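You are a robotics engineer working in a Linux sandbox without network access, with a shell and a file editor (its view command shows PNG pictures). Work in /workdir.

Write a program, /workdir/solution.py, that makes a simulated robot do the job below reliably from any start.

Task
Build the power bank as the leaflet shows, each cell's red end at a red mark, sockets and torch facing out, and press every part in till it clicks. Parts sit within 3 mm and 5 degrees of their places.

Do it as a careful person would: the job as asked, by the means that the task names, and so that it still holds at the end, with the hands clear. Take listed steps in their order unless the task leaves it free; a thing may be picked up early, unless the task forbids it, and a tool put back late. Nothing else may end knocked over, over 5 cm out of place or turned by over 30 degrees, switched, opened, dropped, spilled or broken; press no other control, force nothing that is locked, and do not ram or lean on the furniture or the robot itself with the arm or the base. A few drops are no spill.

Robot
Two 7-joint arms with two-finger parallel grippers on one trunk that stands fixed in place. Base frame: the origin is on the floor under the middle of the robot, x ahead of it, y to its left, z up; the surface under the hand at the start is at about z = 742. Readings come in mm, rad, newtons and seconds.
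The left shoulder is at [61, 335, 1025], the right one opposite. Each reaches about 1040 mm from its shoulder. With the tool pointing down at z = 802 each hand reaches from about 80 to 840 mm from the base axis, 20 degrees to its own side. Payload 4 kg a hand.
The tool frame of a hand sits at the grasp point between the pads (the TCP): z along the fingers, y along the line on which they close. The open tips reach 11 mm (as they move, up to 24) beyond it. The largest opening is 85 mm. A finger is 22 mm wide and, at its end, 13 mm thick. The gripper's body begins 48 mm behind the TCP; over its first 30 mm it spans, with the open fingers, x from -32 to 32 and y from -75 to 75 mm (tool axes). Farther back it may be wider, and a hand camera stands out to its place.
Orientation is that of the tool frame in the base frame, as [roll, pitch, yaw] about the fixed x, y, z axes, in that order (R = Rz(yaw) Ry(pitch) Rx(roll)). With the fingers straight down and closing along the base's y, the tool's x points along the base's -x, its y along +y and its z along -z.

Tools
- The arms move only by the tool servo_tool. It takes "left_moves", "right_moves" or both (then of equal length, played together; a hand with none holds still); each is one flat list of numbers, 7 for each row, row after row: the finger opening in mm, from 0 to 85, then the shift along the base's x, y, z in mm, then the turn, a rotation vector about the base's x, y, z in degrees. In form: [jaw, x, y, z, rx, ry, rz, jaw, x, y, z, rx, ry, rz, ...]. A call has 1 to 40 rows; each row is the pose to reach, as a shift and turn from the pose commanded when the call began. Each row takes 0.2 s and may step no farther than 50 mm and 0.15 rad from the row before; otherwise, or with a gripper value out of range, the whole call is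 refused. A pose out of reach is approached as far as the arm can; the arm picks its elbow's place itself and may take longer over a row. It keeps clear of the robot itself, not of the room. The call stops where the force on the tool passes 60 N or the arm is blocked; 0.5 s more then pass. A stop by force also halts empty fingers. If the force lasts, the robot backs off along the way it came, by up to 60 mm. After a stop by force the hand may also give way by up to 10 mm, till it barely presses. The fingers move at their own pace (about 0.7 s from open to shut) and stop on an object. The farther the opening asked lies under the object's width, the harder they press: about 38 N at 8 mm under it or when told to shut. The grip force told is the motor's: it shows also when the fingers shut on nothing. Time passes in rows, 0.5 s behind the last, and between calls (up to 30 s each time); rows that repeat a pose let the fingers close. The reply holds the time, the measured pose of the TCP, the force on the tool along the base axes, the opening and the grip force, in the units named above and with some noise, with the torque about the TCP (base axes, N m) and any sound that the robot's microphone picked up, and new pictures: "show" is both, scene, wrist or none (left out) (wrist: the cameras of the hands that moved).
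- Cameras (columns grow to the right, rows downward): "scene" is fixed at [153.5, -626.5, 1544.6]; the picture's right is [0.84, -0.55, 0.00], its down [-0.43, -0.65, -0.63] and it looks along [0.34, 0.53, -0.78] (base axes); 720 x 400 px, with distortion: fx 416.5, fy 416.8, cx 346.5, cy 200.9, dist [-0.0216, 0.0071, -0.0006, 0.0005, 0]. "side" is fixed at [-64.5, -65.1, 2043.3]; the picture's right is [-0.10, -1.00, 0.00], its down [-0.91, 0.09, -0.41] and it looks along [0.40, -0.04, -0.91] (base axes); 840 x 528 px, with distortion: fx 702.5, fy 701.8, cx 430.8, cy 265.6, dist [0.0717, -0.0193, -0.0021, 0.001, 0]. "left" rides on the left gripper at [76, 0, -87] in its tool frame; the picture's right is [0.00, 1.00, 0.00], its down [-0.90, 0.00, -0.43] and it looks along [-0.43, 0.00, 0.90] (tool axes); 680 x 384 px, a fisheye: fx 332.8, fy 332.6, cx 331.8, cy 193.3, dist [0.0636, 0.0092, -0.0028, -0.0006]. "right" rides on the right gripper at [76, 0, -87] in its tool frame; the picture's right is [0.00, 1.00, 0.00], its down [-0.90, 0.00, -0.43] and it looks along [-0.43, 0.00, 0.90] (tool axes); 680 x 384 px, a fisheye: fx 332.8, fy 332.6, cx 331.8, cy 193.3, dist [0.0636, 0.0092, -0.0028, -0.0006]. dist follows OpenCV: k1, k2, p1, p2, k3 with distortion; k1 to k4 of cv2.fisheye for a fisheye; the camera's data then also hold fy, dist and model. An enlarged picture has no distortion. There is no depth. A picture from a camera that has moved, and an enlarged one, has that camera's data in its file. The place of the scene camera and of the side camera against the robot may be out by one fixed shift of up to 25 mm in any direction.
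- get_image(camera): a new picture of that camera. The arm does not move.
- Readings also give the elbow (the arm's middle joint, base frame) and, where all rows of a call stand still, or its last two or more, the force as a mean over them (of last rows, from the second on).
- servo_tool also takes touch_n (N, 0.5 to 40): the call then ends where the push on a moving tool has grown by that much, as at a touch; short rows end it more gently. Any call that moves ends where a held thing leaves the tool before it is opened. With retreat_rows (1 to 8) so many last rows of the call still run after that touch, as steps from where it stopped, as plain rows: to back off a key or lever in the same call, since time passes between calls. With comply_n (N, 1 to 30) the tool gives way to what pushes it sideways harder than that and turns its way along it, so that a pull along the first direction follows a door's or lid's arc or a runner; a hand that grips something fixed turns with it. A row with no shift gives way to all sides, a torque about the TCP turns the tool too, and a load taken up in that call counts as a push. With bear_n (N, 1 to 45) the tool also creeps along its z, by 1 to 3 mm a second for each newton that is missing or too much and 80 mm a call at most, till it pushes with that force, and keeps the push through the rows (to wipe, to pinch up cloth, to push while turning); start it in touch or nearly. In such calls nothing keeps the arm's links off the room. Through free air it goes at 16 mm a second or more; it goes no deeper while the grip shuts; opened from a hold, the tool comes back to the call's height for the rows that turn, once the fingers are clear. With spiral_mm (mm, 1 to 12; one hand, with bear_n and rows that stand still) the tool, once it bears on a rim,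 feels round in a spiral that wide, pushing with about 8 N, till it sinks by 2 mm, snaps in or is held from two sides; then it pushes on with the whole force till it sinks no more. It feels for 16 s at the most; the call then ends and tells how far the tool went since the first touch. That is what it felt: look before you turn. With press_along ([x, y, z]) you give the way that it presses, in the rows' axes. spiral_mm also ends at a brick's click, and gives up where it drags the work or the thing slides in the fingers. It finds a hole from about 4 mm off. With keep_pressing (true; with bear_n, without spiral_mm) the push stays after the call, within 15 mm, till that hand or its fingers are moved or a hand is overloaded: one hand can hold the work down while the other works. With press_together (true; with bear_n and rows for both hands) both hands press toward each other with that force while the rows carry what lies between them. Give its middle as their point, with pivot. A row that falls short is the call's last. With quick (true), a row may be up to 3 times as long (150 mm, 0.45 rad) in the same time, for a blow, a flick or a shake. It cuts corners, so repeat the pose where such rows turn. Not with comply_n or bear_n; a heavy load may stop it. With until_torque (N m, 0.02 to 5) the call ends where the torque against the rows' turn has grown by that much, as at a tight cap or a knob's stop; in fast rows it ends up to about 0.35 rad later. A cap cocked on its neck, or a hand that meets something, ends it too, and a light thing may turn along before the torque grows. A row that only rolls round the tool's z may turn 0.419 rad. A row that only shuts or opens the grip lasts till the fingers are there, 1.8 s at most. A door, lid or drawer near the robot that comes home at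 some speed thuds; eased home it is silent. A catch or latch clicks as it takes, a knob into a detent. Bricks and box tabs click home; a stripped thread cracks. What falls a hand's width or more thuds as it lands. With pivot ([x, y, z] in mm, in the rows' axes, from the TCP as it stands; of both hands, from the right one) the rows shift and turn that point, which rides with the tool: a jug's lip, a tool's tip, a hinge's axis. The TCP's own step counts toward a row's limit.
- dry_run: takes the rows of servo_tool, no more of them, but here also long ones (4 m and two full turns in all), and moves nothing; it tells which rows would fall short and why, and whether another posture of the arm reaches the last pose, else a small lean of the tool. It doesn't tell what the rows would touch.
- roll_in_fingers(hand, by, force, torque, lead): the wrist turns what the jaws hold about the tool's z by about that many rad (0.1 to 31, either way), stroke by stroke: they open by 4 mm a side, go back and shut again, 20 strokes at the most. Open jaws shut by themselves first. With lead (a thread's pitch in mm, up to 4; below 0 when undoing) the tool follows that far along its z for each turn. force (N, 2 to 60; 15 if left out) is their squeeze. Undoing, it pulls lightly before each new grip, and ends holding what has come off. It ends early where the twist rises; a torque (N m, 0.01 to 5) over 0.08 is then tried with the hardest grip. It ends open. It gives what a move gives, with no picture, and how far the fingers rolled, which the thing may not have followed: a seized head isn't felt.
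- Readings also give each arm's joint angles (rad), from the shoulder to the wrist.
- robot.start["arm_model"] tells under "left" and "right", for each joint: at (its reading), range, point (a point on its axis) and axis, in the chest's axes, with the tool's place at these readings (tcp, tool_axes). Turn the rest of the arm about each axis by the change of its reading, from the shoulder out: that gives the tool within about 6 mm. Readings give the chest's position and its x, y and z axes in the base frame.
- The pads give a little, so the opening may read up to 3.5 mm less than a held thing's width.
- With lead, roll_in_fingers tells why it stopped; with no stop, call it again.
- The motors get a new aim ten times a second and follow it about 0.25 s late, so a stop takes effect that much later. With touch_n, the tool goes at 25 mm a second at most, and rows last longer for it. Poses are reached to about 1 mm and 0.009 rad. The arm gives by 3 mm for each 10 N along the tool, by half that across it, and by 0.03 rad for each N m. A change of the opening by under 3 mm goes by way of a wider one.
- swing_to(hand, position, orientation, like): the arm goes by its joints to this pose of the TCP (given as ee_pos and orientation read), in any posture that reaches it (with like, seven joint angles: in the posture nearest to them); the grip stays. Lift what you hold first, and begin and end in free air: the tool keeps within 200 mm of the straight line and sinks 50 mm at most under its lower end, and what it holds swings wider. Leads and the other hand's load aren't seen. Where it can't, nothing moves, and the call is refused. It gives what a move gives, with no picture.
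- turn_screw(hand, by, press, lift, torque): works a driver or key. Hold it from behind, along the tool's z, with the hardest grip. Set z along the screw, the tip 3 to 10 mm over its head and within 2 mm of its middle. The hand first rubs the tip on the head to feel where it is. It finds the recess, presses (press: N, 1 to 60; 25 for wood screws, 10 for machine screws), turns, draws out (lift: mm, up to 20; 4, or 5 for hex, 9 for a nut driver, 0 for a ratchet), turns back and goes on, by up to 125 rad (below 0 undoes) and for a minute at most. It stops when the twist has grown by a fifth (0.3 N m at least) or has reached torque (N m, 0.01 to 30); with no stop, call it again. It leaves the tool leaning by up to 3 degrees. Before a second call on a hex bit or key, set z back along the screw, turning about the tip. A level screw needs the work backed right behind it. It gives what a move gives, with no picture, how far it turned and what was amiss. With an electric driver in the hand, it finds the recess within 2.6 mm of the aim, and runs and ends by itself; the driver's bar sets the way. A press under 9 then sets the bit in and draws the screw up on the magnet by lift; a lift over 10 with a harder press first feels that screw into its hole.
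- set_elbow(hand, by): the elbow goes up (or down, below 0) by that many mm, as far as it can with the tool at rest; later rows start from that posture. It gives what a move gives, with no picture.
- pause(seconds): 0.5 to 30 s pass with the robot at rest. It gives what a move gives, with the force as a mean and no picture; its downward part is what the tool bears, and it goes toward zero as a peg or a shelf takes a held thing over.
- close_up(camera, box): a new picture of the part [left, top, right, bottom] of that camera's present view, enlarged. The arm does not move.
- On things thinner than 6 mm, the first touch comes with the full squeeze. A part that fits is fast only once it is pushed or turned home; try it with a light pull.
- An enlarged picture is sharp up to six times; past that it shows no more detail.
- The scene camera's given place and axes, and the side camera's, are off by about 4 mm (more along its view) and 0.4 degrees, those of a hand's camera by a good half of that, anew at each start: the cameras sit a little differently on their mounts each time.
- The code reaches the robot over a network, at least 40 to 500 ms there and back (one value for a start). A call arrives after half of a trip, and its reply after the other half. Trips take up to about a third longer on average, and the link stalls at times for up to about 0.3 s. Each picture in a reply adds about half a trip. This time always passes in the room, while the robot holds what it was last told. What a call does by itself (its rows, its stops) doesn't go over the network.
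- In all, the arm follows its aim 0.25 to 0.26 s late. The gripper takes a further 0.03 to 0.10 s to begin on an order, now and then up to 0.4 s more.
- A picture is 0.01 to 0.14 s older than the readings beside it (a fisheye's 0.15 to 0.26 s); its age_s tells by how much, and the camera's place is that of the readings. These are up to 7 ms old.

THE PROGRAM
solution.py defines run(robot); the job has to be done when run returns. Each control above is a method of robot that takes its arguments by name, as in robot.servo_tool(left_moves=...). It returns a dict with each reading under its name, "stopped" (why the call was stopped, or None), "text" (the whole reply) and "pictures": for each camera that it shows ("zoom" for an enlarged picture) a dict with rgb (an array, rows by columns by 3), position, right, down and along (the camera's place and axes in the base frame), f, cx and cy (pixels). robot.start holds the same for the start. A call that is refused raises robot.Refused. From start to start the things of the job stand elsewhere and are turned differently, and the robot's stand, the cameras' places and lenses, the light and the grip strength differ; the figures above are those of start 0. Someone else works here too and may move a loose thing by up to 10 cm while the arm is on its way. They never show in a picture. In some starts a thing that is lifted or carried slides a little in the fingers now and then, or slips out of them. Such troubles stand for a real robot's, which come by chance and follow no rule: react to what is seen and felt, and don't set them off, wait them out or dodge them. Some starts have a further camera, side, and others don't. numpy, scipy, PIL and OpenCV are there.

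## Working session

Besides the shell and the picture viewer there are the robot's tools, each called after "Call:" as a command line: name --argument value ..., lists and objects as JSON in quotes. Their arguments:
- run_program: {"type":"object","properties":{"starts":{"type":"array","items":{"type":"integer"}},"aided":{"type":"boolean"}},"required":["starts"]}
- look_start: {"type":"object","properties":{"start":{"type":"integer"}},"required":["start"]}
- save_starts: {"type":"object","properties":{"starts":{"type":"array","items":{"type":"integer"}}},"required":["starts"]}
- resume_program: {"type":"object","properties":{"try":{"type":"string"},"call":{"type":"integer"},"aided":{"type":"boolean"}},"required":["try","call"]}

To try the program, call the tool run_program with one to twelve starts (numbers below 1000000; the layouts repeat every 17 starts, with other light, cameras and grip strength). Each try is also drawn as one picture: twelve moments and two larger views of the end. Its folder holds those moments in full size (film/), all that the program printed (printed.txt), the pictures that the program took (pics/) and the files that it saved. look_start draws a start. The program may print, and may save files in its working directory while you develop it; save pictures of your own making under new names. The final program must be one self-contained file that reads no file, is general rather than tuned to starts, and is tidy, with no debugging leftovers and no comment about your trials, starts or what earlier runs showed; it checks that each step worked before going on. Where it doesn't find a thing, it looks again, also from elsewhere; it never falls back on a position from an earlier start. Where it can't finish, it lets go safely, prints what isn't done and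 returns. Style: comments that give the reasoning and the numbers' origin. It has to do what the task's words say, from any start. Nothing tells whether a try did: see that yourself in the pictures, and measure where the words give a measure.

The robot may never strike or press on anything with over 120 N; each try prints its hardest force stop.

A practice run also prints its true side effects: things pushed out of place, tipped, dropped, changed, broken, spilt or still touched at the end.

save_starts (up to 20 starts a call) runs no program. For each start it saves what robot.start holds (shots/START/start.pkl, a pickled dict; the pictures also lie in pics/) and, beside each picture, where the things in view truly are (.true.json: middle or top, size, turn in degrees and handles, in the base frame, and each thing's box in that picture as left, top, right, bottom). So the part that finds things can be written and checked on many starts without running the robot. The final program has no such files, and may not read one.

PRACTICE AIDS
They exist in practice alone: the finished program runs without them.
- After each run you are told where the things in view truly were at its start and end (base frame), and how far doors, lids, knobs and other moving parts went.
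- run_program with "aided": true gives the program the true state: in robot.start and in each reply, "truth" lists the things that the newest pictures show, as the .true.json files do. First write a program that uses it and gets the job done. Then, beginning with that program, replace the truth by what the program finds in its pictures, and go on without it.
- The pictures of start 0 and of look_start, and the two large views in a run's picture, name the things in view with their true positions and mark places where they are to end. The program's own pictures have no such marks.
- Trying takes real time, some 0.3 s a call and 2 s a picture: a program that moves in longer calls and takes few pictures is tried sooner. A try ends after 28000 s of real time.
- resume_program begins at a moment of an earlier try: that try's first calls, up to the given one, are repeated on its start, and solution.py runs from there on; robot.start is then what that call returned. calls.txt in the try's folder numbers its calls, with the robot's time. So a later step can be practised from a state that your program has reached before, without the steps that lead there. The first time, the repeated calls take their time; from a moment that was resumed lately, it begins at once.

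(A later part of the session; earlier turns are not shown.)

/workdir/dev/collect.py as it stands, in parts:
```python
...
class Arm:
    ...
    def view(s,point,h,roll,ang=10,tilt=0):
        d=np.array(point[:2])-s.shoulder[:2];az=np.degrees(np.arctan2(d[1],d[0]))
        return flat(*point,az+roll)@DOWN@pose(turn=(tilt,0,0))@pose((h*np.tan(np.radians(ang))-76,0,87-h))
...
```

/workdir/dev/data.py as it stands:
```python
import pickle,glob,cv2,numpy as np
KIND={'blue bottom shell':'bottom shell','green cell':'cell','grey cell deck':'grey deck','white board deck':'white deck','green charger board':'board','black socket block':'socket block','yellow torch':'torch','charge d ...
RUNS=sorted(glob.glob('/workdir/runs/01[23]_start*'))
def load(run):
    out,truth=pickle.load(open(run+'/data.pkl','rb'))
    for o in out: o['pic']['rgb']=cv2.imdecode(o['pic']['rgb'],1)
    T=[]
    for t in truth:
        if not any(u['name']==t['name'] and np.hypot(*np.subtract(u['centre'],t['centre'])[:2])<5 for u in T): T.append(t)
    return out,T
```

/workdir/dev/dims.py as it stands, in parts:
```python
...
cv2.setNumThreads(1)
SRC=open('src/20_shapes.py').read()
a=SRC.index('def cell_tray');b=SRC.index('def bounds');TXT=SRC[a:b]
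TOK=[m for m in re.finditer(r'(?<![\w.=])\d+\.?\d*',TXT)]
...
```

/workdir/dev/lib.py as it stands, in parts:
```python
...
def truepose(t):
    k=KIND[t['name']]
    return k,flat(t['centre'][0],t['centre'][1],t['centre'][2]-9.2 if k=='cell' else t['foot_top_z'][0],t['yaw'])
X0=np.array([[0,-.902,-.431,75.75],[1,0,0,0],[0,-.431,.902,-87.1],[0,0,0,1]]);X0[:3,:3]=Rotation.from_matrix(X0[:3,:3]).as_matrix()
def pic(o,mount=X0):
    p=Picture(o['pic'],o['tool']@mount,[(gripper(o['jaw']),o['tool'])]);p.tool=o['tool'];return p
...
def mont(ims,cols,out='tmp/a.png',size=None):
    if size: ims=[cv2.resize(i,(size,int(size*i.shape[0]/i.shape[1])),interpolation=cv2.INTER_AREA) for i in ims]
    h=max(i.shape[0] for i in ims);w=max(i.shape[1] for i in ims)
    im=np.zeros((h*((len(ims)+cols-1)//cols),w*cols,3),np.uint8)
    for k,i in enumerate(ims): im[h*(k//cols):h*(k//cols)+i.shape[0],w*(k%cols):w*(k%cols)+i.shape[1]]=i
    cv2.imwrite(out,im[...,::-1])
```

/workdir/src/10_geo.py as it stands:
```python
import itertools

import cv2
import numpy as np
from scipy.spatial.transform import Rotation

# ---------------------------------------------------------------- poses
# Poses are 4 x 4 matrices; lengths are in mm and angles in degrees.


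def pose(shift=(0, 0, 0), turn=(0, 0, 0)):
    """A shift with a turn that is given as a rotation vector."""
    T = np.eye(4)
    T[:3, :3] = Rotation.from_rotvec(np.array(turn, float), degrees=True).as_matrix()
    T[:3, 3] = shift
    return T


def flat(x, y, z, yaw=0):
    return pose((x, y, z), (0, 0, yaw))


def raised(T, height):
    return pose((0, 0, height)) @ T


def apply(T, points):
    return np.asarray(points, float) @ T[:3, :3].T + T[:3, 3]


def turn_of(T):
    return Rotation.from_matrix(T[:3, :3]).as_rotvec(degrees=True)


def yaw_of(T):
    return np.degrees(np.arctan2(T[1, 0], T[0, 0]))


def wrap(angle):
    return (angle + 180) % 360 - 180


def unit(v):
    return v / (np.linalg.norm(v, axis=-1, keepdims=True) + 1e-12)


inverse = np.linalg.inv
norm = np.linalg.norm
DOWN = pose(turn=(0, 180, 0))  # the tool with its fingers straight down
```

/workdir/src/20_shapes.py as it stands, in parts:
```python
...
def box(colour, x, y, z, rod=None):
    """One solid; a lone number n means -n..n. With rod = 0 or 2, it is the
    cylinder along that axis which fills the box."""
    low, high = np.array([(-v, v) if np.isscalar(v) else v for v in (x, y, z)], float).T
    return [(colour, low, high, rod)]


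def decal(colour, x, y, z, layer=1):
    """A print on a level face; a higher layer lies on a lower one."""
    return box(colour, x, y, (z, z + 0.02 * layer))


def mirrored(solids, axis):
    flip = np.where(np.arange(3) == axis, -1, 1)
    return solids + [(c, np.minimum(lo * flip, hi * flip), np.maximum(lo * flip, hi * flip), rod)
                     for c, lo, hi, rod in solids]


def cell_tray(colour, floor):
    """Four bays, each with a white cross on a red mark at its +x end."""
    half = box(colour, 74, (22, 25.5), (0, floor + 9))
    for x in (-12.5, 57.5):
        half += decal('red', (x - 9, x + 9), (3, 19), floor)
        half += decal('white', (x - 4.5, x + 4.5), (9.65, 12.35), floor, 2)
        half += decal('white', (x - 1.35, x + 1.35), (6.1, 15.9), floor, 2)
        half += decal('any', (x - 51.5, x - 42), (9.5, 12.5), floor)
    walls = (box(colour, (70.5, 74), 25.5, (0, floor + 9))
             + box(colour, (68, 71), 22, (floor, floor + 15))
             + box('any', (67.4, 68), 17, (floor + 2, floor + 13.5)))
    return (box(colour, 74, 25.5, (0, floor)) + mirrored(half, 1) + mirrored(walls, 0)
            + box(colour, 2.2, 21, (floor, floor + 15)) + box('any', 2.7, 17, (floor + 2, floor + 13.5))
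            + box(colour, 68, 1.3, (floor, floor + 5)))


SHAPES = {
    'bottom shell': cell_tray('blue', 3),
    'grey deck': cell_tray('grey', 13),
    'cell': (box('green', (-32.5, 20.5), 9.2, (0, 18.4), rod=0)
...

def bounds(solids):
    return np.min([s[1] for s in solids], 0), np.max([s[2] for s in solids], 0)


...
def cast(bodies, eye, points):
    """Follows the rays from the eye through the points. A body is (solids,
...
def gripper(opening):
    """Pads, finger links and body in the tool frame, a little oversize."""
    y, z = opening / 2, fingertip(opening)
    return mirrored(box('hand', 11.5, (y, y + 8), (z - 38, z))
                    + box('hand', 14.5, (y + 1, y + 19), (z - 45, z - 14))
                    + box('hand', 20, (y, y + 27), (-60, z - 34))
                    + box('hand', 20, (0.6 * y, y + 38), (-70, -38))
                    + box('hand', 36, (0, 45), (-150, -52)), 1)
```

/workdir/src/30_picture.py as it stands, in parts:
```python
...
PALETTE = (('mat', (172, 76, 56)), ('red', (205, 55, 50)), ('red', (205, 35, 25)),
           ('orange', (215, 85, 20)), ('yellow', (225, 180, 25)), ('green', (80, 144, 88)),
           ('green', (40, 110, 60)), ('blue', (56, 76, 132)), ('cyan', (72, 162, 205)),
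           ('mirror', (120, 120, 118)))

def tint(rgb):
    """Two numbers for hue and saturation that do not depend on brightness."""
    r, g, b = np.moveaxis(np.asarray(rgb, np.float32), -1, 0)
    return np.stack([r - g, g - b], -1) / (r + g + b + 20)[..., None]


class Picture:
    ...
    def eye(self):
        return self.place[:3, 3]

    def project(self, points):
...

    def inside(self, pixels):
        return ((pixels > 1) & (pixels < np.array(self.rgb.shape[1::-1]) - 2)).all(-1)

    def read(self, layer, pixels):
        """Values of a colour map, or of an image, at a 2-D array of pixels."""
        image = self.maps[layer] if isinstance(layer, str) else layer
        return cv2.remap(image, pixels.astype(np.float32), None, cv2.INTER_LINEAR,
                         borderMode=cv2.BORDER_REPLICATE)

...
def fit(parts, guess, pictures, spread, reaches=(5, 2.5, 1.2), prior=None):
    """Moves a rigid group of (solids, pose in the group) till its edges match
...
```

```bash
cd /workdir && python3 - <<'E'
s=open('src/20_shapes.py').read()
a=s.index('def cell_tray');b=s.index('SHAPES = {')
new='''def cell_tray(colour, floor):
    """Four bays, each with a white cross on a red mark at its +x end."""
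    half = box(colour, 73.9, (22, 25.45), (0, floor + 9.5))
    for x in (-12.6, 58.3):
        half += decal('red', (x - 9.1, x + 9.1), (3, 19.2), floor)
        half += decal('white', (x - 4.5, x + 4.6), (9.7, 12.5), floor, 2)
        half += decal('white', (x - 1.3, x + 1.45), (6.15, 16.05), floor, 2)
        half += decal('any', (x - 51.5, x - 42), (9.5, 12.5), floor)
    walls = (box(colour, (70.5, 73.9), 25.45, (0, floor + 9.5))
             + box(colour, (68, 70.6), 22, (floor, floor + 15))
             + box('any', (67.4, 68), 17, (floor + 2, floor + 13.5)))
    return (box(colour, 73.9, 25.45, (0, floor)) + mirrored(half, 1) + mirrored(walls, 0)
            + box(colour, 2.2, 21, (floor, floor + 15)) + box('any', 2.7, 17, (floor + 2, floor + 13.5))
            + box(colour, 68, 1.3, (floor, floor + 5)))


'''
s=s[:a]+new+s[b:]
s=s.replace("cell_tray('blue', 3)","cell_tray('blue', 2.1)").replace("cell_tray('grey', 13)","cell_tray('grey', 12.1)")
open('src/20_shapes.py','w').write(s)
E
time python3 dev/dims.py all 10 3
```

```text
2_start1 right S [339.02 -65.56] M [ 1.37  1.32 -5.51] [ 0.02  0.03 -0.02] Drms [0.07 0.05 0.03] dz [ 0.07 -0.07  0.   -0.02 -0.06 -0.  ] r 0.04
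2_start1 left  S [339.14 -65.49] M [ 0.35  1.13 -2.61] [ 0.14  0.29 -0.04] Drms [0.06 0.09 0.05] dz [ 0.08  0.02 -0.08 -0.   -0.03  0.01] r 0.06
2_start2 right S [347.36 -55.96] M [ 0.16  1.87 -0.67] [ 0.25  0.15 -0.02] Drms [0.04 0.09 0.04] dz [ 0.02 -0.09 -0.03 -0.02 -0.01  0.01] r 0.04
2_start2 left  S [347.41 -55.99] M [-0.63  0.74  0.58] [-0.19 -0.45  0.76] Drms [0.08 0.05 0.08] dz [ 0.11  0.06 -0.09 -0.03 -0.09  0.04] r 0.06
2_start3 right S [349.63  22.51] M [-0.29  2.24 -1.44] [ 0.15  0.   -0.37] Drms [0.04 0.05 0.07] dz [ 0.05 -0.08 -0.05 -0.12 -0.01  0.07] r 0.05
2_start3 left  S [349.64  22.52] M [-0.4   2.56  1.11] [ 0.24 -0.26  0.32] Drms [0.09 0.05 0.05] dz [ 0.02  0.1  -0.05 -0.01 -0.07  0.01] r 0.07
2_start4 right S [ 250.95 -149.94] M [ 0.83 -2.32  0.56] [ 0.05 -0.39  0.31] Drms [0.08 0.03 0.06] dz [-0.09 -0.09  0.04  0.02 -0.   -0.05] r 0.04
2_start4 left  S [ 250.96 -150.06] M [-0.2   1.97  3.91] [-0.13 -0.16 -0.12] Drms [0.07 0.08 0.05] dz [ 0.06  0.04 -0.04 -0.07 -0.03  0.04] r 0.04
start105 right S [349.69  22.59] M [ 0.57 -1.08  2.36] [-0.03 -0.55  0.15] Drms [0.06 0.04 0.05] dz [ 0.04 -0.12  0.02 -0.02 -0.03  0.06] r 0.05
start105 left  S [349.76  22.43] M [-1.5  -1.5   0.91] [-0.18  0.32 -0.14] Drms [0.08 0.05 0.04] dz [-0.    0.04 -0.07 -0.04  0.04  0.04] r 0.05
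bottom shell 20 mean off truth [-0.15 -0.05] [0.31 0.29]
grey deck 10 mean off truth [ 0.18 -0.16] [0.4 0.3]
cell 4 mean off truth [-0.59 -0.1 ] [0.28 0.23]
white deck 10 mean off truth [ 0.62 -0.11] [0.45 0.27]
board 10 mean off truth [0.07 0.21] [0.23 0.37]
socket block 10 mean off truth [-0.18  0.01] [0.42 0.41]
torch 10 mean off truth [ 0.08 -0.05] [0.24 0.3 ]
display 10 mean off truth [0.11 0.28] [0.38 0.4 ]
top shell 8 mean off truth [ 0.01 -0.08] [0.51 0.17]
    half = box(colour, 73.9>74.14?, (22, 25.45>25.54), (0, floor + 9.5>9.80))
    for x in (-12.6>12.68?, 58.3>58.71?):
        half += decal('red', (x - 9.1>9.03?, x + 9.1>9.15?), (3, 19.2>19.31), floor)
        half += decal('white', (x - 4.5>4.44?, x + 4.6>4.71?), (9.7>9.77, 12.5>12.55), floor, 2)
        half += decal('white', (x - 1.3, x + 1.45), (6.15, 16.05>16.13), floor, 2)
    walls = (box(colour, (70.5, 73.9>74.29), 25.45, (0, floor + 9.5>9.27?))
             + box(colour, (68, 70.6>70.81?), 22, (floor, floor + 15>15.12?))
            + box(colour, 2.2>2.15?, 21, (floor, floor + 15)) + box('any', 2.7, 17, (floor + 2, floor + 13.5))
    'bottom shell': cell_tray('blue', 2.1>1.62?),
    'grey deck': cell_tray('grey', 12.1>11.65?),
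    'cell': (box('green', (-32.5, 20.5), 9.2>9.07?, (0, 18.4), rod=0)
    'white deck': (box('white', 74>73.38?, 25.5>25.37, (0, 14>13.69?))
                   + decal('green', 37>36.66, 17>16.81, 14>13.90?)
                   + decal('dark', (-23.7>23.46?, -8.1>7.99?), 7.8, 14>13.95?, 2) + decal('dark', (6>5.84?, 30>29.57?), 6.8, 14, 2)
                   + decal('dark', (-67.5>67.01?, -50.5>50.25?), 14.4>14.33, 14>13.72?) + decal('yellow', (52.5>52.17?, 67.5>66.99?), 11.4>11.34, 14>13.87?)
    'board': (box('green', 38>38.08, 18, (0, 1.8>1.95?))
              + box('dark', (-24>23.79?, -8>8.33?), 8>7.61, (1.8, 11>10.86?)) + box('dark', (6>6.13?, 30>29.93?), 7>6.93, (1.8, 5>4.87?))
              + box('dark', (-35.3>35.17?, -29.2>29.04?), (4.1>4.01?, 13.2>13.13?), (1.8, 2.8))
              + box('dark', (-35.3>35.17?, -28.3>28.10?), (-12, -4.9), (1.8, 2.8))),
    'socket block': (box('black', 9>8.91?, 15>14.80, (0, 11))
                     + mirrored(decal('metal', (-9, 1.2>1.08?), (1, 13.8), 11>10.90?), 1)
    'torch': (box('yellow', 8>7.94, 12>11.87, (0, 12>11.91?)) + decal('mirror', (5>5.11?, 7.3>7.21?), 11.1, 12)
    'display': (box('metal', 16>15.92, 10.5>10.38, (0, 10>9.80?)) + decal('dark', 15, (-5.6, 9.5>9.45), 10>10.06?)
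                + decal('cyan', 15, (-9.5, -5.6), 10>10.05?) + decal('any', 9.3, (-4.4, 8.2), 10, 2)),
    'top shell': (mirrored(box('blue', 74, (23, 25.5), (0, 16>16.05?)) + box('blue', 74>73.86?, (11.4>11.50, 25.5>25.56), (14>14.09?, 16>15.82?)), 1)
                  + box('blue', (-74>73.85?, 1.1>0.98?), 25.5>25.55, (14, 16>15.87?)) + box('blue', (34.9>35.02?, 74>73.83?), 25.5>25.55?, (14>14.08?, 16>15.90?))
                  + box('metal', (-33.2, -26.8), 3.2>3.14?, (16, 20), rod=2)),
real	3m47.434s
user	6m39.337s
sys	0m10.621s
```

View /workdir/start0/pics/000_side.png

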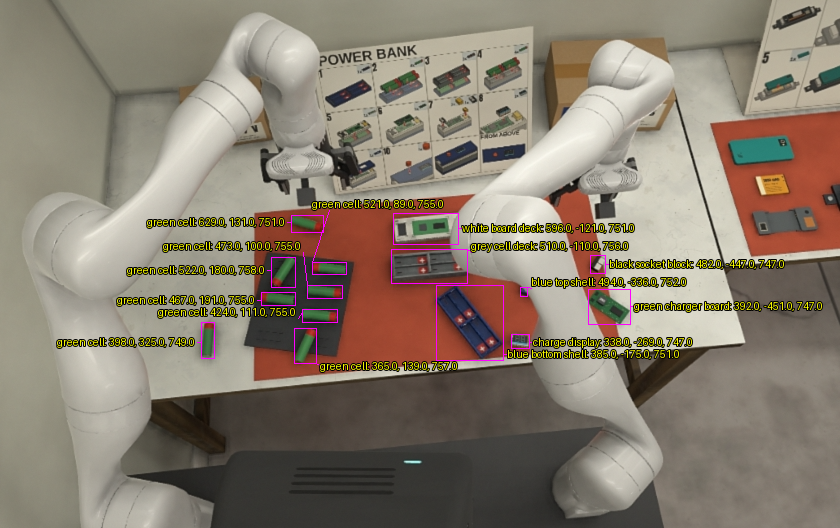

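```bash
cd /workdir && python3 - <<'E'
s=open('src/20_shapes.py').read()
a=s.index('def cell_tray');b=s.index('def bounds')
new='''def cell_tray(colour, floor):
    """Four bays, each with a white cross on a red mark at its +x end."""
    half = box(colour, 74, (22, 25.5), (0, floor + 9.7))
    for x in (-12.6, 58.5):
        half += decal('red', (x - 9.1, x + 9.1), (3, 19.2), floor)
        half += decal('white', (x - 4.5, x + 4.6), (9.7, 12.5), floor, 2)
        half += decal('white', (x - 1.3, x + 1.45), (6.15, 16.05), floor, 2)
        half += decal('any', (x - 51.5, x - 42), (9.5, 12.5), floor)
    walls = (box(colour, (70.5, 74), 25.5, (0, floor + 9.5))
             + box(colour, (68, 70.6), 22, (floor, floor + 15))
             + box('any', (67.4, 68), 17, (floor + 2, floor + 13.5)))
    return (box(colour, 74, 25.5, (0, floor)) + mirrored(half, 1) + mirrored(walls, 0)
            + box(colour, 2.2, 21, (floor, floor + 15)) + box('any', 2.7, 17, (floor + 2, floor + 13.5))
            + box(colour, 68, 1.3, (floor, floor + 5)))


SHAPES = {
    'bottom shell': cell_tray('blue', 2),
    'grey deck': cell_tray('grey', 12),
    'cell': (box('green', (-32.5, 20.5), 9.1, (0, 18.2), rod=0)
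             + box('red', (20.5, 32.5), 9.1, (0, 18.2), rod=0)),
    'white deck': (box('white', 73.5, 25.4, (0, 14))
                   + decal('green', 36.7, 16.8, 14)
                   + decal('dark', (-23.5, -8), 7.8, 14, 2) + decal('dark', (5.9, 29.6), 6.8, 14, 2)
                   + decal('dark', (-67.1, -50.3), 14.3, 14) + decal('yellow', (52.2, 67.1), 11.3, 14)
                   + mirrored(mirrored(box('white', (64, 71), (19.5, 22.8), (14, 18)), 0), 1)),
    'board': (box('green', 38, 18, (0, 1.9))
              + box('dark', (-23.8, -8.2), 7.7, (1.9, 11)) + box('dark', (6.1, 29.9), 6.9, (1.9, 5))
              + box('dark', (-35.2, -29.1), (4, 13.1), (1.9, 2.8))
              + box('dark', (-35.2, -28.1), (-12, -4.9), (1.9, 2.8))),
    'socket block': (box('black', 8.9, 14.9, (0, 11))
                     + mirrored(decal('metal', (-8.9, 1.1), (1, 13.8), 11), 1)
                     + box('any', (-9.1, -8.9), 14, (1.5, 10.9))),
    'torch': (box('yellow', 7.95, 11.9, (0, 12)) + decal('mirror', (5.1, 7.2), 11.1, 12)
              + box('any', (7.95, 8.8), 10.5, (1, 11))),
    'display': (box('metal', 15.9, 10.4, (0, 10)) + decal('dark', 15, (-5.6, 9.5), 10)
                + decal('cyan', 15, (-9.5, -5.6), 10) + decal('any', 9.3, (-4.4, 8.2), 10, 2)),
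    'top shell': (mirrored(box('blue', 73.9, (23, 25.5), (0, 16)) + box('blue', 73.9, (11.5, 25.5), (14, 16)), 1)
                  + box('blue', (-73.9, 1), 25.5, (14, 16)) + box('blue', (35, 73.9), 25.5, (14, 16))
                  + box('metal', (-33.2, -26.8), 3.2, (16, 20), rod=2)),
    'button': box('orange', 7.25, 7.25, (0, 8), rod=2),
}


'''
open('src/20_shapes.py','w').write(s[:a]+new+s[b:])
E
cat > src/40_search.py <<'E'


# ---------------------------------------------------------------- search
GRID = 2.0  # mm; about two pixels of a hand camera at survey height


@functools.cache
def top_view(kind):
    """Sample points of a part as seen from above: (colour, weight, points)
    for each of its colours, and a ring of points just outside it."""
    low, high = bounds(SHAPES[kind])
    x, y = np.meshgrid(np.arange(low[0] - 8, high[0] + 8, 0.5), np.arange(low[1] - 8, high[1] + 8, 0.5))
    far = 1e5
    depth, colours = cast([(SHAPES[kind], np.eye(4))], np.array([0, 0, far]), np.c_[x.ravel(), y.ravel(), 0 * x.ravel()])
    points = np.c_[x.ravel(), y.ravel(), np.where(np.isfinite(depth), far - depth, high[2] / 2)]
    groups, ring = [], None
    for colour in np.unique(colours):
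        mask = (colours == colour).reshape(x.shape).astype(np.uint8)
        inward = cv2.distanceTransform(mask, cv2.DIST_L2, 3).ravel() * 0.5
        chosen = points[(inward > 4) & (inward < 7) if colour == 'none' else inward > 1.4]
        some = chosen[np.random.default_rng(0).permutation(len(chosen))[:40]]
        if colour == 'none':
            ring = some
        elif colour != 'any' and len(chosen) > 120:  # 30 square mm still show from afar
            groups.append((str(colour), len(chosen) ** 0.5, some))
    total = sum(weight for _, weight, _ in groups)
    return sorted(((c, w / total, p) for c, w, p in groups), key=lambda g: -g[1]), ring


def candidates(kind, picture, level, area):
    """Where in the area (x0, y0, x1, y1) the picture looks like that part
    lying on a surface at that level. Gives (score 0..1, pose), the best first."""
    groups, ring = top_view(kind)
    size = bounds(SHAPES[kind])[1]
    rim = int((norm(size[:2]) + 10) / GRID)
    x, y = np.meshgrid(*(np.arange(area[i] - rim * GRID, area[i + 2] + rim * GRID, GRID) for i in (0, 1)))
    layers = []
    for colour, _, points in groups:
        pixels = picture.project(np.dstack([x, y, np.full_like(x, level + points[:, 2].mean())]))
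        shown = picture.read(picture.clear, pixels) * picture.inside(pixels)
        layers.append(picture.read(colour, pixels) * shown + 0.2 * (1 - shown))

    # Whatever its turn, a part needs its colours within its reach: a cheap first sieve.
    keep = np.zeros(x.shape, bool)
    keep[rim:-rim, rim:-rim] = True
    for (_, _, points), layer in zip(groups, layers):
        span = 2 * int(np.percentile(norm(points[:, :2], axis=1), 25) / GRID) + 1
        keep &= cv2.dilate(cv2.blur(layer, (2, 2)), np.ones((span, span))) > 0.45
    spots = np.flatnonzero(keep)
    best, best_yaw = np.zeros(len(spots)), np.zeros(len(spots))
    for yaw in np.arange(0, 360, 4 if size[0] > 50 else 10):
        def mean(layer, points):
            steps = np.rint(apply(flat(0, 0, 0, yaw), points)[:, :2] / GRID).astype(int)
            return layer.ravel()[spots[:, None] + steps @ (1, x.shape[1])].mean(1)
        score = 1 - 0.7 * mean(layers[0], ring)
        for (_, weight, points), layer in zip(groups, layers):
            score *= mean(layer, points) ** weight
        best_yaw[score > best] = yaw
        best = np.maximum(best, score)

    found, places = [], np.c_[x.ravel()[spots], y.ravel()[spots]]
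    while len(found) < 12 and len(best) and best.max() > 0.3:
        i = best.argmax()
        found.append((float(best[i]), flat(*places[i], level, best_yaw[i])))
        best[(abs(apply(inverse(found[-1][1]), np.c_[places, 0 * best])[:, :2]) < 1.5 * size[:2]).all(1)] = 0
    return found
E
sed -i 's/^import itertools/import functools\nimport itertools/' src/10_geo.py
python3 - <<'E'
s=open('/workdir/src/30_picture.py').read()
s=s.replace('''    def inside(self, pixels):''','''    @functools.cached_property
    def clear(self):
        """A map that is 0 where the hand or its load hides the view."""
        mask = np.ones(self.rgb.shape[:2], np.float32)
        steps = np.array(list(itertools.product((0, 0.5, 1), repeat=3)))
        for solids, T in self.hidden_by:
            for _, low, high, _ in solids:
                points = apply(T, low + steps * (high - low))
                ahead = apply(inverse(self.place), points)[:, 2] > 10
                if ahead.sum() > 2:
                    hull = cv2.convexHull(np.clip(self.project(points[ahead]), -1e4, 1e4).astype(np.int32))
                    cv2.fillConvexPoly(mask, hull, 0)
        return mask

    def inside(self, pixels):''')
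open('/workdir/src/30_picture.py','w').write(s)
E
cat > tmp/a.py <<'E'
import sys,time;sys.path[:0]=['dev']
from lib import *
ims=[]
for run in RUNS[:3]:
    out,T=load(run)
    for o in [o for o in out if o['tag']=='survey'][2::3]:
        p=pic(o);im=o['pic']['rgb'].copy();im[p.clear<.5]=im[p.clear<.5]//2+np.array([0,100,0],np.uint8);ims.append(im)
mont(ims,2)
E
python3 tmp/a.py
```

```text
(no output)
```

View /workdir/tmp/a.png

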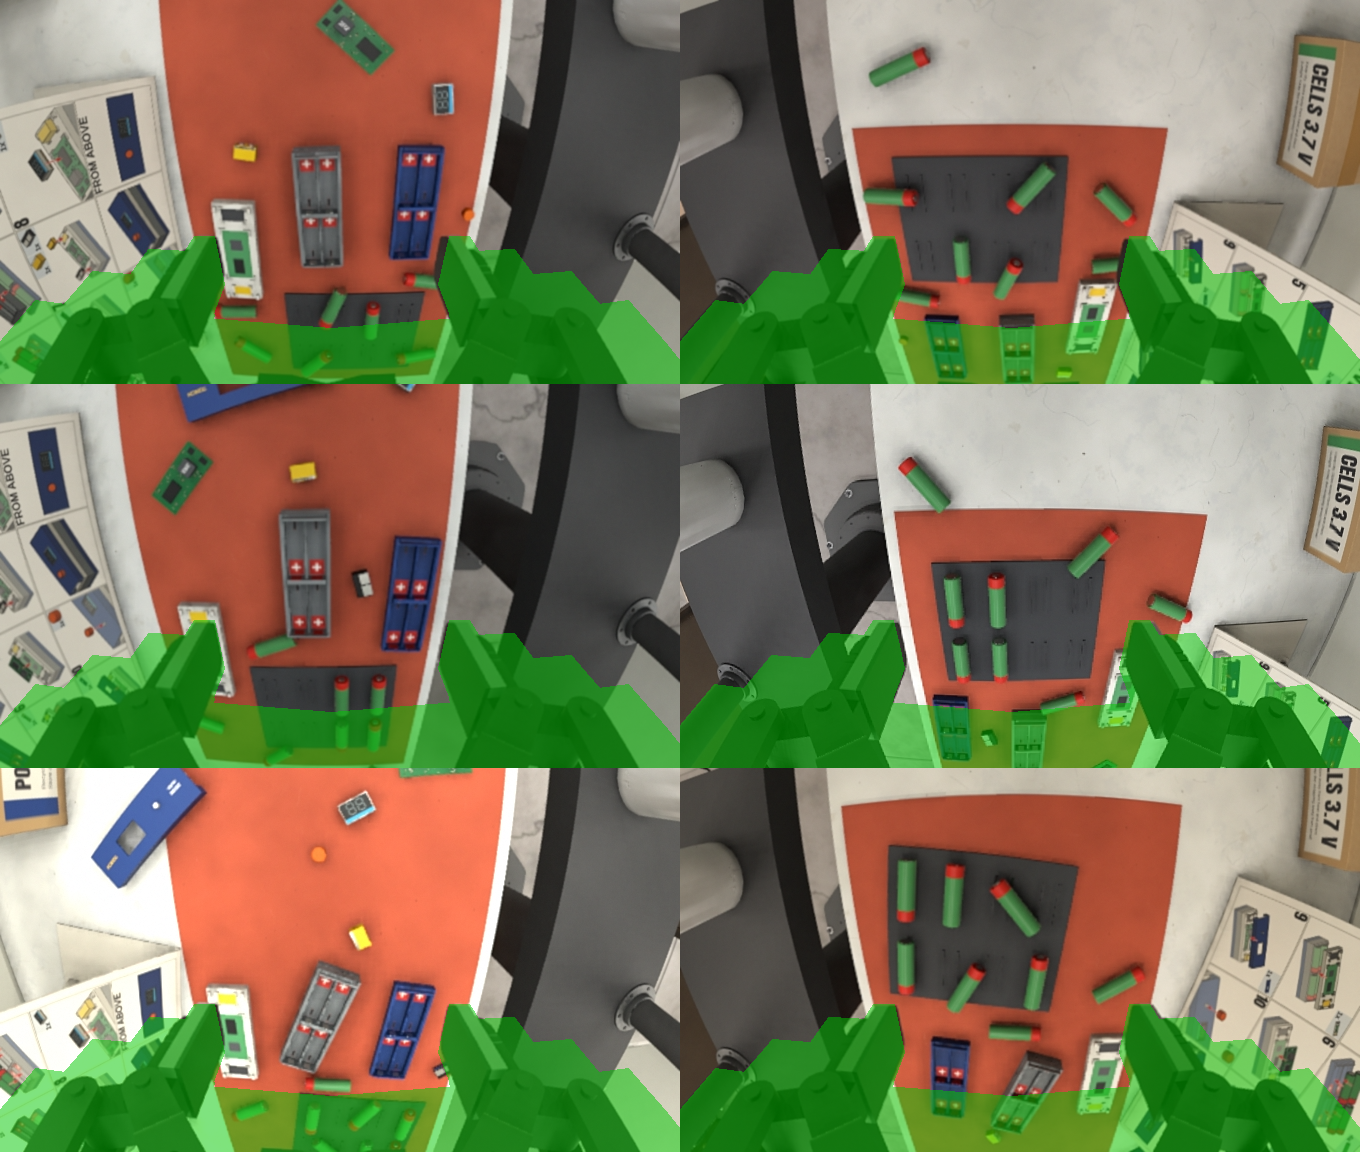

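```bash
cd /workdir && sed -i "s/box('hand', 36, (0, 45), (-150, -52))/box('hand', 24, (0, 45), (-150, -52))/" src/20_shapes.py && cat > tmp/a.py <<'E'
import sys,time;sys.path[:0]=['dev']
from lib import *
from multiprocessing import Pool
cv2.setNumThreads(1)
def one(run):
    out,T=load(run);t0=time.time()
    P=[pic(o) for o in out if o['tag']=='survey'];res={}
    TP=[truepose(t) for t in T]
    for k in SHAPES:
        c=[]
        for p in P:
            e=p.eye
            c+=candidates(k,p,742,(180,e[1]-260,720,e[1]+260))
        tr=[g for kk,g in TP if kk==k];best=[(0,0)]*len(tr);false=(0,0,0)
        for s,G in c:
            d=[norm((G-g)[:2,3]) for g in tr]
            if d and min(d)<14:
                i=int(np.argmin(d));best[i]=max(best[i],(s,abs(wrap(yaw_of(G)-yaw_of(tr[i])))))
            else:
                on=[kk for kk,g in TP if kk!=k and (abs(apply(inverse(g),G[:3,3])[:2])<bounds(SHAPES[kk])[1][:2]+3).all()]
                if not on: false=max(false,(s,*G[:2,3]))
        res[k]=(min(best) if best else (0,0),max([b[1] for b in best]+[0]),false)
    return run[-3:]+f' {time.time()-t0:.0f}s '+' | '.join(f"{k[:4]} {b[0]:.2f}{'!%d'%a if a>15 else ''} {f[0]:.2f}"+(f'@{f[1]:.0f},{f[2]:.0f}' if f[0]>b[0]-.1 else '') for k,(b,a,f) in res.items())
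with Pool(2) as p:
    for l in p.map(one,RUNS[:16]): print(l)
E
python3 tmp/a.py
```

```text
rt1 10s bott 0.55 0.31 | grey 0.47 0.00 | cell 0.82 0.36 | whit 0.93 0.00 | boar 0.82 0.47 | sock 0.94 0.88@258,-296 | torc 1.00 0.37 | disp 0.82 0.00 | top  0.94 0.62 | butt 0.00 0.85@276,-59
rt2 8s bott 0.61 0.36 | grey 0.57 0.30 | cell 0.76 0.52 | whit 0.92 0.00 | boar 0.83 0.55 | sock 0.96 0.85 | torc 1.00 0.35 | disp 0.89 0.00 | top  0.95 0.48 | butt 0.00 0.00@0,0
rt3 12s bott 0.53 0.00 | grey 0.42 0.00 | cell 0.89 0.48 | whit 0.94 0.42 | boar 0.86 0.56 | sock 0.70 0.90@254,-288 | torc 0.99!174 0.36 | disp 0.90 0.00 | top  0.95 0.48 | butt 0.00 0.52@454,-211
rt4 9s bott 0.45 0.33 | grey 0.56 0.31 | cell 0.81 0.51 | whit 0.94 0.00 | boar 0.84!177 0.53 | sock 0.44!173 0.87@204,159 | torc 1.00!180 0.44 | disp 0.87 0.00 | top  0.95 0.53 | butt 0.00 0.65@272,-347
105 13s bott 0.55 0.30 | grey 0.59 0.00 | cell 0.89 0.50 | whit 0.94 0.00 | boar 0.87 0.39 | sock 0.68 0.91@250,-285 | torc 1.00!175 0.37 | disp 0.90 0.00 | top  0.95 0.49 | butt 0.00 0.72@452,-205
106 13s bott 0.00 0.34@254,-199 | grey 0.59 0.31 | cell 0.78 0.52 | whit 0.93 0.00 | boar 0.85 0.51 | sock 0.44!173 0.89@208,166 | torc 1.00 0.46 | disp 0.90 0.00 | top  0.97 0.54 | butt 0.00 0.60@274,-349
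107 13s bott 0.53 0.35 | grey 0.63 0.41 | cell 0.74 0.42 | whit 0.93 0.00 | boar 0.83 0.48 | sock 0.00 0.90@206,290 | torc 0.99 0.37 | disp 0.89 0.40 | top  0.96 0.60 | butt 0.00 0.85@314,-129
108 12s bott 0.51 0.00 | grey 0.00 0.45@466,148 | cell 0.77 0.52 | whit 0.94 0.00 | boar 0.78 0.55 | sock 0.91 0.85@246,-149 | torc 1.00 0.36 | disp 0.88 0.00 | top  0.97 0.55 | butt 0.00 0.63@336,-199
109 12s bott 0.54 0.00 | grey 0.46 0.35 | cell 0.80 0.49 | whit 0.95 0.00 | boar 0.81 0.50 | sock 0.59!174 0.92@200,-70 | torc 1.00 0.35 | disp 0.83 0.38 | top  0.96 0.56 | butt 0.00 0.79@346,-181
110 13s bott 0.49 0.50@266,70 | grey 0.62 0.46 | cell 0.86 0.53 | whit 0.93 0.00 | boar 0.84 0.56 | sock 0.96 0.91@204,290 | torc 1.00!180 0.34 | disp 0.90 0.00 | top  0.97 0.48 | butt 0.00 0.89@360,-189
111 12s bott 0.60 0.37 | grey 0.59 0.39 | cell 0.80 0.39 | whit 0.66 0.00 | boar 0.87 0.46 | sock 0.97 0.90@216,-323 | torc 1.00!175 0.40 | disp 0.93 0.00 | top  0.95 0.50 | butt 0.00 0.92@390,104
112 12s bott 0.54 0.00 | grey 0.44 0.00 | cell 0.88 0.43 | whit 0.69 0.00 | boar 0.84 0.43 | sock 0.00 0.92@204,3 | torc 1.00 0.39 | disp 0.86 0.35 | top  0.95 0.53 | butt 0.00 0.87@250,-34
113 11s bott 0.65 0.45 | grey 0.53 0.48@510,11 | cell 0.86 0.48 | whit 0.91 0.00 | boar 0.86 0.50 | sock 0.68 0.86@214,-255 | torc 1.00 0.00 | disp 0.87 0.00 | top  0.97 0.52 | butt 0.00 0.84@338,-264
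114 13s bott 0.55 0.00 | grey 0.00 0.39@418,402 | cell 0.85 0.49 | whit 0.80 0.00 | boar 0.84 0.51 | sock 0.93 0.87@246,-150 | torc 1.00 0.31 | disp 0.89 0.33 | top  0.95 0.48 | butt 0.00 0.94@524,-55
115 11s bott 0.55 0.00 | grey 0.60 0.00 | cell 0.75 0.44 | whit 0.63 0.00 | boar 0.88 0.57 | sock 0.94 0.91@250,-289 | torc 1.00!175 0.44 | disp 0.84 0.00 | top  0.95 0.60 | butt 0.00 0.86@396,-255
116 13s bott 0.54 0.00 | grey 0.43!19 0.42@644,138 | cell 0.80 0.44 | whit 0.64 0.00 | boar 0.84 0.46 | sock 0.96 0.86@244,-150 | torc 1.00 0.38 | disp 0.92 0.00 | top  0.97 0.47 | butt 0.00 0.79@514,-81
```

```bash
cd /workdir && cat > tmp/a.py <<'E'
import sys,time;sys.path[:0]=['dev']
from lib import *
B={'rt1':(276,-59),'rt3':(454,-211),'rt4':(272,-347),'105':(452,-205),'106':(274,-349),'107':(314,-129),'108':(336,-199),'109':(346,-181),'110':(360,-189),'111':(390,104),'112':(250,-34),'113':(338,-264),'114':(524,-55),'115':(396,-255),'116':(514,-81)}
ims=[]
for run in RUNS[:16]:
    if run[-3:] not in B: continue
    out,T=load(run);b=np.array([*B[run[-3:]],750.])
    o=min([o for o in out if o['tag']=='survey'],key=lambda o:norm(pic(o).project(b)-(340,120)));p=pic(o);u=p.project(b).astype(int)
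    im=o['pic']['rgb'];c=im[max(u[1]-20,0):u[1]+20,u[0]-20:u[0]+20];ims.append(cv2.resize(c,(200,200),interpolation=cv2.INTER_NEAREST))
    r=p.rgb;m=r[(r[...,0]>1.5*r[...,1])&(r[...,0]>60)]
    w=r[(abs(tint(r)).max(-1)<.06)&(r.mean(-1)>np.percentile(r.mean(-1),70))]
    print(run[-3:],o['side'],'mat',np.median(m,0),np.percentile(m[:,1],[10,90]),'button',np.median(im[u[1]-2:u[1]+3,u[0]-2:u[0]+3].reshape(-1,3),0),'white',np.median(w,0))
mont(ims,5)
E
python3 tmp/a.py
```

```text
rt1 right mat [164.48  76.46  56.02] [62.24 87.49] button [195.  88.  43.] white [185.86 183.04 171.36]
rt3 right mat [238.4  113.57  80.88] [ 93.43 122.14] button [208.  98.  63.] white [242.44 237.84 220.32]
rt4 right mat [182.74  81.87  57.75] [72.3  87.04] button [150.  55.  19.] white [227.34 219.92 209.63]
105 right mat [177.44  80.14  56.45] [66.9  86.46] button [220. 105.  47.] white [179.17 170.89 156.21]
106 right mat [178.41  80.83  57.25] [70.13 87.56] button [136.  50.  22.] white [225.96 219.48 211.86]
107 right mat [164.27  76.56  57.72] [60.14 84.57] button [130.  49.  19.] white [188.75 185.29 178.65]
108 right mat [152.28  68.84  50.29] [57.04 74.81] button [134.  55.  21.] white [179.11 173.47 163.77]
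109 right mat [172.17  81.36  59.22] [66.17 93.21] button [176.  80.  36.] white [192.99 190.43 176.48]
110 right mat [195.35  88.67  63.18] [70.8  96.95] button [250. 125.  58.] white [213.87 203.31 186.26]
111 left mat [202.45  95.66  69.33] [ 79.99 107.91] button [254. 133.  72.] white [225.62 221.15 205.03]
112 right mat [152.93  71.47  52.13] [57.17 85.01] button [122.  50.  18.] white [178.24 176.39 164.22]
113 right mat [185.12  86.34  62.45] [71.53 94.02] button [211. 101.  43.] white [217.41 215.14 205.81]
114 right mat [173.73  79.33  57.25] [63.39 86.5 ] button [236. 113.  47.] white [179.31 171.73 157.34]
115 right mat [198.35  92.16  66.75] [76.84 97.77] button [248. 121.  56.] white [238.47 230.91 218.01]
116 right mat [211.31  97.93  68.54] [ 79.09 106.04] button [255. 137.  60.] white [223.28 216.51 197.15]
```

View /workdir/tmp/a.png

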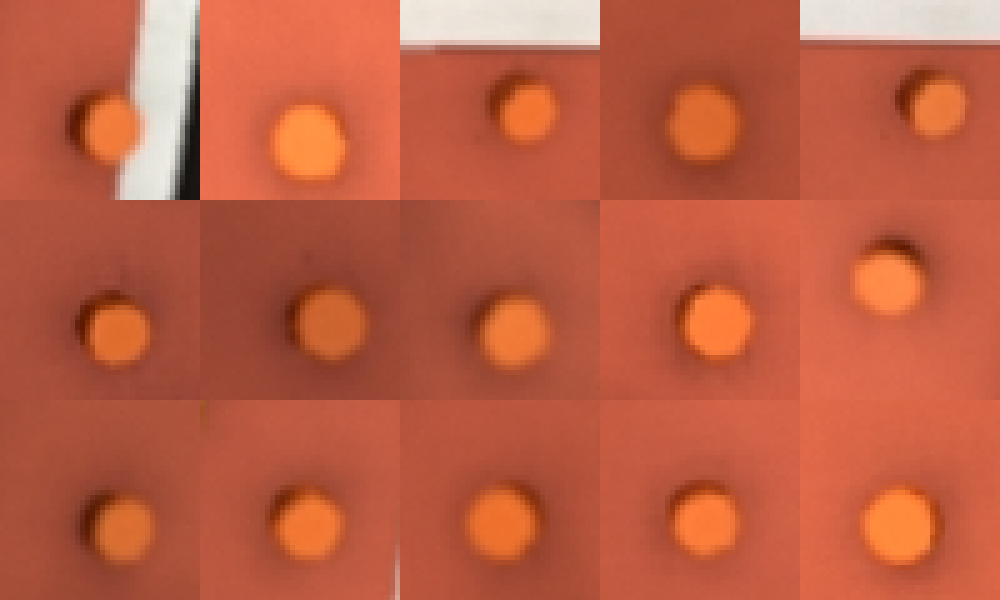

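```bash
cd /workdir && python3 - <<'E'
s=open('/workdir/src/30_picture.py').read()
s=s.replace('''           ('orange', (215, 85, 20)), ('yellow', (225, 180, 25)), ('green', (80, 144, 88)),
           ('green', (40, 110, 60)), ('blue', (56, 76, 132)), ('cyan', (72, 162, 205)),
           ('mirror', (120, 120, 118)))''','''           ('orange', (236, 113, 47)), ('orange', (255, 155, 68)), ('orange', (135, 52, 18)),
           ('yellow', (225, 180, 25)), ('green', (80, 144, 88)), ('green', (40, 110, 60)),
           ('blue', (56, 76, 132)), ('cyan', (72, 162, 205)), ('mirror', (120, 120, 118)))''')
open('/workdir/src/30_picture.py','w').write(s)
s=open('/workdir/src/40_search.py').read()
s=s.replace('''    for (_, _, points), layer in zip(groups, layers):
        span''','''    for (_, _, points), layer in zip(groups[:2], layers):
        span''')
s=s.replace("np.ones((span, span))) > 0.45","np.ones((span, span))) > 0.3")
s=s.replace('''        def mean(layer, points):
            steps = np.rint(apply(flat(0, 0, 0, yaw), points)[:, :2] / GRID).astype(int)
            return layer.ravel()[spots[:, None] + steps @ (1, x.shape[1])].mean(1)
        score = 1 - 0.7 * mean(layers[0], ring)
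        for (_, weight, points), layer in zip(groups, layers):
            score *= mean(layer, points) ** weight
''','''        def mean(layer, points):
            steps = np.rint(apply(flat(0, 0, 0, yaw), points)[:, :2] / GRID).astype(int)
            return layer.ravel()[spots[:, None] + steps @ (1, x.shape[1])].mean(1)
        # A part ends where its shape does: its main colour goes on at no side.
        score = 1 - 0.6 * np.max([mean(layers[0], side) for side in sides], 0)
        for (_, weight, points), layer in zip(groups, layers):
            score *= (0.02 + mean(layer, points)) ** weight
''')
s=s.replace('''    groups, ring = top_view(kind)
    size = bounds(SHAPES[kind])[1]
''','''    groups, sides = top_view(kind)
    size = bounds(SHAPES[kind])[1]
''')
s=s.replace('''    groups, ring = [], None
''','''    groups = []
''')
s=s.replace('''        some = chosen[np.random.default_rng(0).permutation(len(chosen))[:40]]
        if colour == 'none':
            ring = some
''','''        chosen = np.random.default_rng(0).permutation(chosen)
        if colour == 'none':
            sides = [chosen[sign * chosen[:, i] > high[i]][:12] for i in (0, 1) for sign in (-1, 1)]
''').replace("** 0.5, some))","** 0.5, chosen[:40]))").replace("key=lambda g: -g[1]), ring","key=lambda g: -g[1]), sides").replace("and a ring of points just outside it","and points just outside its four sides")
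open('/workdir/src/40_search.py','w').write(s)
E
cat > tmp/a.py <<'E'
import sys,time;sys.path[:0]=['dev']
from lib import *
from multiprocessing import Pool
cv2.setNumThreads(1)
B={'rt1':(276,-59),'rt3':(454,-211),'rt4':(272,-347),'105':(452,-205),'106':(274,-349),'107':(314,-129),'108':(336,-199),'109':(346,-181),'110':(360,-189),'111':(390,104),'112':(250,-34),'113':(338,-264),'114':(524,-55),'115':(396,-255),'116':(514,-81)}
def one(run):
    out,T=load(run);t0=time.time()
    P=[pic(o) for o in out if o['tag']=='survey'];res={}
    TP=[truepose(t) for t in T]+([('button',flat(*B[run[-3:]],742))] if run[-3:] in B else [])
    for k in SHAPES:
        c=[]
        for p in P:
            e=p.eye
            for s,G in candidates(k,p,742,(180,e[1]-260,720,e[1]+260))[:8 if k=='cell' else 2]:
                if s<.4: continue
                G,m=fit([(SHAPES[k],np.eye(4))],G,[p],(5,5,.1,.1,.1,10),(5,2.5));c.append((s,m,G))
        tr=[g for kk,g in TP if kk==k];best=[(0,0,0,0)]*len(tr);false=(0,0,0,0,0)
        for s,m,G in c:
            d=[norm((G-g)[:2,3]) for g in tr]
            if d and min(d)<14:
                i=int(np.argmin(d));best[i]=max(best[i],(s*m,s,m,abs(wrap(yaw_of(G)-yaw_of(tr[i])))))
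            else:
                on=[kk for kk,g in TP if kk!=k and (abs(apply(inverse(g),G[:3,3])[:2])<bounds(SHAPES[kk])[1][:2]+3).all()]
                if not on: false=max(false,(s*m,s,m,*G[:2,3]))
        res[k]=(min(best) if best else (0,0,0,0),max([b[3] for b in best]+[0]),false)
    return run[-3:]+f' {time.time()-t0:.0f}s '+' | '.join(f"{k[:4]} {b[1]*100:.0f}*{b[2]*100:.0f}{'!%d'%a if a>15 and k!='button' else ''}"+(f' F{f[1]*100:.0f}*{f[2]*100:.0f}@{f[3]:.0f},{f[4]:.0f}' if f[0]>b[0]*.6 else '') for k,(b,a,f) in res.items())
with Pool(2) as p:
    for l in p.map(one,RUNS[:16]): print(l)
E
python3 tmp/a.py
```

```text
rt1 20s bott 54*42 | grey 54*72 | cell 92*47 | whit 94*63 | boar 82*53 | sock 96*38 | torc 99*35!176 | disp 84*57 | top  96*56 | butt 98*81
rt2 22s bott 62*41 | grey 53*85 | cell 78*75 | whit 93*80 | boar 85*56 | sock 97*57 | torc 98*54!179 | disp 91*59 | top  97*73 | butt 0*0 F97*100@519,-426
rt3 21s bott 55*48 | grey 51*82 | cell 89*65 | whit 95*80 | boar 88*68 | sock 0*0 F78*21@241,-146 | torc 98*53!178 | disp 92*64 | top  97*70 | butt 100*92
rt4 22s bott 52*56 | grey 57*68 | cell 83*64 | whit 95*75 | boar 86*80 | sock 0*0 F85*19@205,-274 | torc 101*54!179 | disp 86*52 | top  95*95 | butt 98*78
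105 20s bott 57*57 | grey 61*72 | cell 95*56 | whit 94*76 | boar 89*81 | sock 0*0 F85*18@251,-287 | torc 95*61 | disp 92*73 | top  97*79 | butt 99*100
106 17s bott 0*0 | grey 61*83 | cell 88*53 | whit 94*70 | boar 87*73 | sock 0*0 F87*18@205,-274 | torc 100*49 | disp 87*57 | top  96*89 | butt 97*76
107 17s bott 54*59 | grey 61*76 | cell 70*67 | whit 93*73 | boar 85*61 | sock 0*0 F86*18@206,300 | torc 97*31!179 | disp 91*72 | top  96*60 | butt 100*74
108 14s bott 46*59 | grey 0*0 | cell 79*65 | whit 95*79 | boar 80*68 | sock 92*59 | torc 96*48!179 | disp 90*82 | top  98*83 | butt 100*83
109 16s bott 55*44 | grey 0*0 | cell 57*84 | whit 96*72 | boar 83*50 | sock 0*0 F87*18@201,173 | torc 102*62!179 | disp 84*65 | top  98*76 | butt 100*91
110 25s bott 49*55 | grey 59*56 | cell 88*62 | whit 94*76 | boar 86*74 | sock 93*55 | torc 94*45 | disp 92*79 | top  98*73 | butt 100*89
111 18s bott 57*85 | grey 45*77 | cell 82*71 | whit 49*72 | boar 85*87 | sock 97*46 | torc 100*45!178 | disp 95*75 | top  97*92 | butt 100*85
112 26s bott 55*42 | grey 0*0 | cell 93*53 | whit 53*71 | boar 82*54 | sock 0*0 F80*19@570,-130 | torc 91*55 | disp 86*71 | top  94*68 | butt 98*89
113 24s bott 67*61 | grey 55*76 | cell 88*60 | whit 90*76 | boar 88*75 | sock 0*0 F81*18@242,-149 | torc 102*55!178 | disp 89*32 | top  99*95 | butt 100*89
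114 23s bott 54*60 | grey 0*0 F40*13@404,407 | cell 80*63 | whit 71*71 | boar 86*52 | sock 95*59 | torc 98*54 | disp 90*56 | top  96*56 | butt 100*91
115 23s bott 56*63 | grey 63*70 | cell 82*46 | whit 40*46 | boar 90*69 | sock 92*57 | torc 100*48!179 | disp 84*57 | top  97*64 | butt 100*80
116 25s bott 56*57 | grey 45*9!16 | cell 79*66 | whit 43*63 | boar 86*82 | sock 87*55 | torc 102*49 | disp 94*63 | top  99*71 | butt 100*87
```

```bash
cd /workdir && cat > tmp/b.py <<'E'
import sys,time;sys.path[:0]=['dev']
from lib import *
ims=[]
for tag,k in (('106','bottom shell'),('108','grey deck'),('109','grey deck'),('112','grey deck'),('114','grey deck'),('rt4','socket block'),('107','socket block'),('112','socket block'),('109','socket block'),('rt3','socket block'),('113','socket block'),('115','white deck')):
    out,T=load([r for r in RUNS if r.endswith(tag)][0]);G=[g for kk,g in map(truepose,T) if kk==k][0]
    o=min([o for o in out if o['tag']=='survey'],key=lambda o:norm((o['tool']@X0)[:3,3][:2]-G[:2,3]+(0,(60 if o['side']=='right' else -60))));p=pic(o);u=p.project(G[:3,3]).astype(int)
    h=90 if 'sock' not in k else 35
    im=cv2.copyMakeBorder(o['pic']['rgb'],h,h,h,h,0);ims.append(cv2.resize(im[u[1]:u[1]+2*h,u[0]:u[0]+2*h],(270,270)))
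    gr,sides=top_view(k)
    print(tag,k,G[:2,3],[(c,round(w,2),round(float(p.read(c,p.project(apply(G,P))[None]).mean()),2)) for c,w,P in gr],[round(float(p.read(gr[0][0],p.project(apply(G,P))[None]).mean()),2) for P in sides])
mont(ims,4)
E
python3 tmp/b.py
```

```text
106 bottom shell [ 251. -150.] [('blue', 0.71, 0.9), ('red', 0.23, 0.02), ('white', 0.06, 0.61)] [0.0, 0.0, 0.0, 0.0]
108 grey deck [468. 129.] [('grey', 0.71, 0.98), ('red', 0.23, 0.02), ('white', 0.06, 0.71)] [0.0, 0.3, 0.0, 0.0]
109 grey deck [ 405. -165.] [('grey', 0.71, 0.95), ('red', 0.23, 0.01), ('white', 0.06, 0.88)] [0.0, 0.19, 0.0, 0.0]
112 grey deck [407.   3.] [('grey', 0.71, 0.9), ('red', 0.23, 0.01), ('white', 0.06, 0.46)] [0.0, 0.0, 0.0, 0.0]
114 grey deck [518.  73.] [('grey', 0.71, 0.95), ('red', 0.23, 0.03), ('white', 0.06, 0.68)] [0.0, 0.0, 0.0, 0.0]
rt4 socket block [ 467. -388.] [('metal', 0.5, 1.0), ('black', 0.5, 0.7)] [1.0, 1.0, 1.0, 1.0]
107 socket block [ 494. -391.] [('metal', 0.5, 1.0), ('black', 0.5, 0.79)] [1.0, 1.0, 1.0, 1.0]
112 socket block [ 462. -392.] [('metal', 0.5, 1.0), ('black', 0.5, 0.59)] [1.0, 1.0, 1.0, 1.0]
109 socket block [ 302. -428.] [('metal', 0.5, 1.0), ('black', 0.5, 0.61)] [1.0, 0.79, 0.95, 1.0]
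rt3 socket block [275.  89.] [('metal', 0.5, 1.0), ('black', 0.5, 0.47)] [0.0, 0.66, 0.0, 0.82]
113 socket block [656.  49.] [('metal', 0.5, 1.0), ('black', 0.5, 0.87)] [0.31, 0.32, 0.97, 0.0]
115 white deck [595.  12.] [('white', 0.41, 0.92), ('green', 0.27, 0.82), ('dark', 0.2, 0.77), ('yellow', 0.11, 0.64)] [0.23, 0.26, 0.07, 0.95]
```

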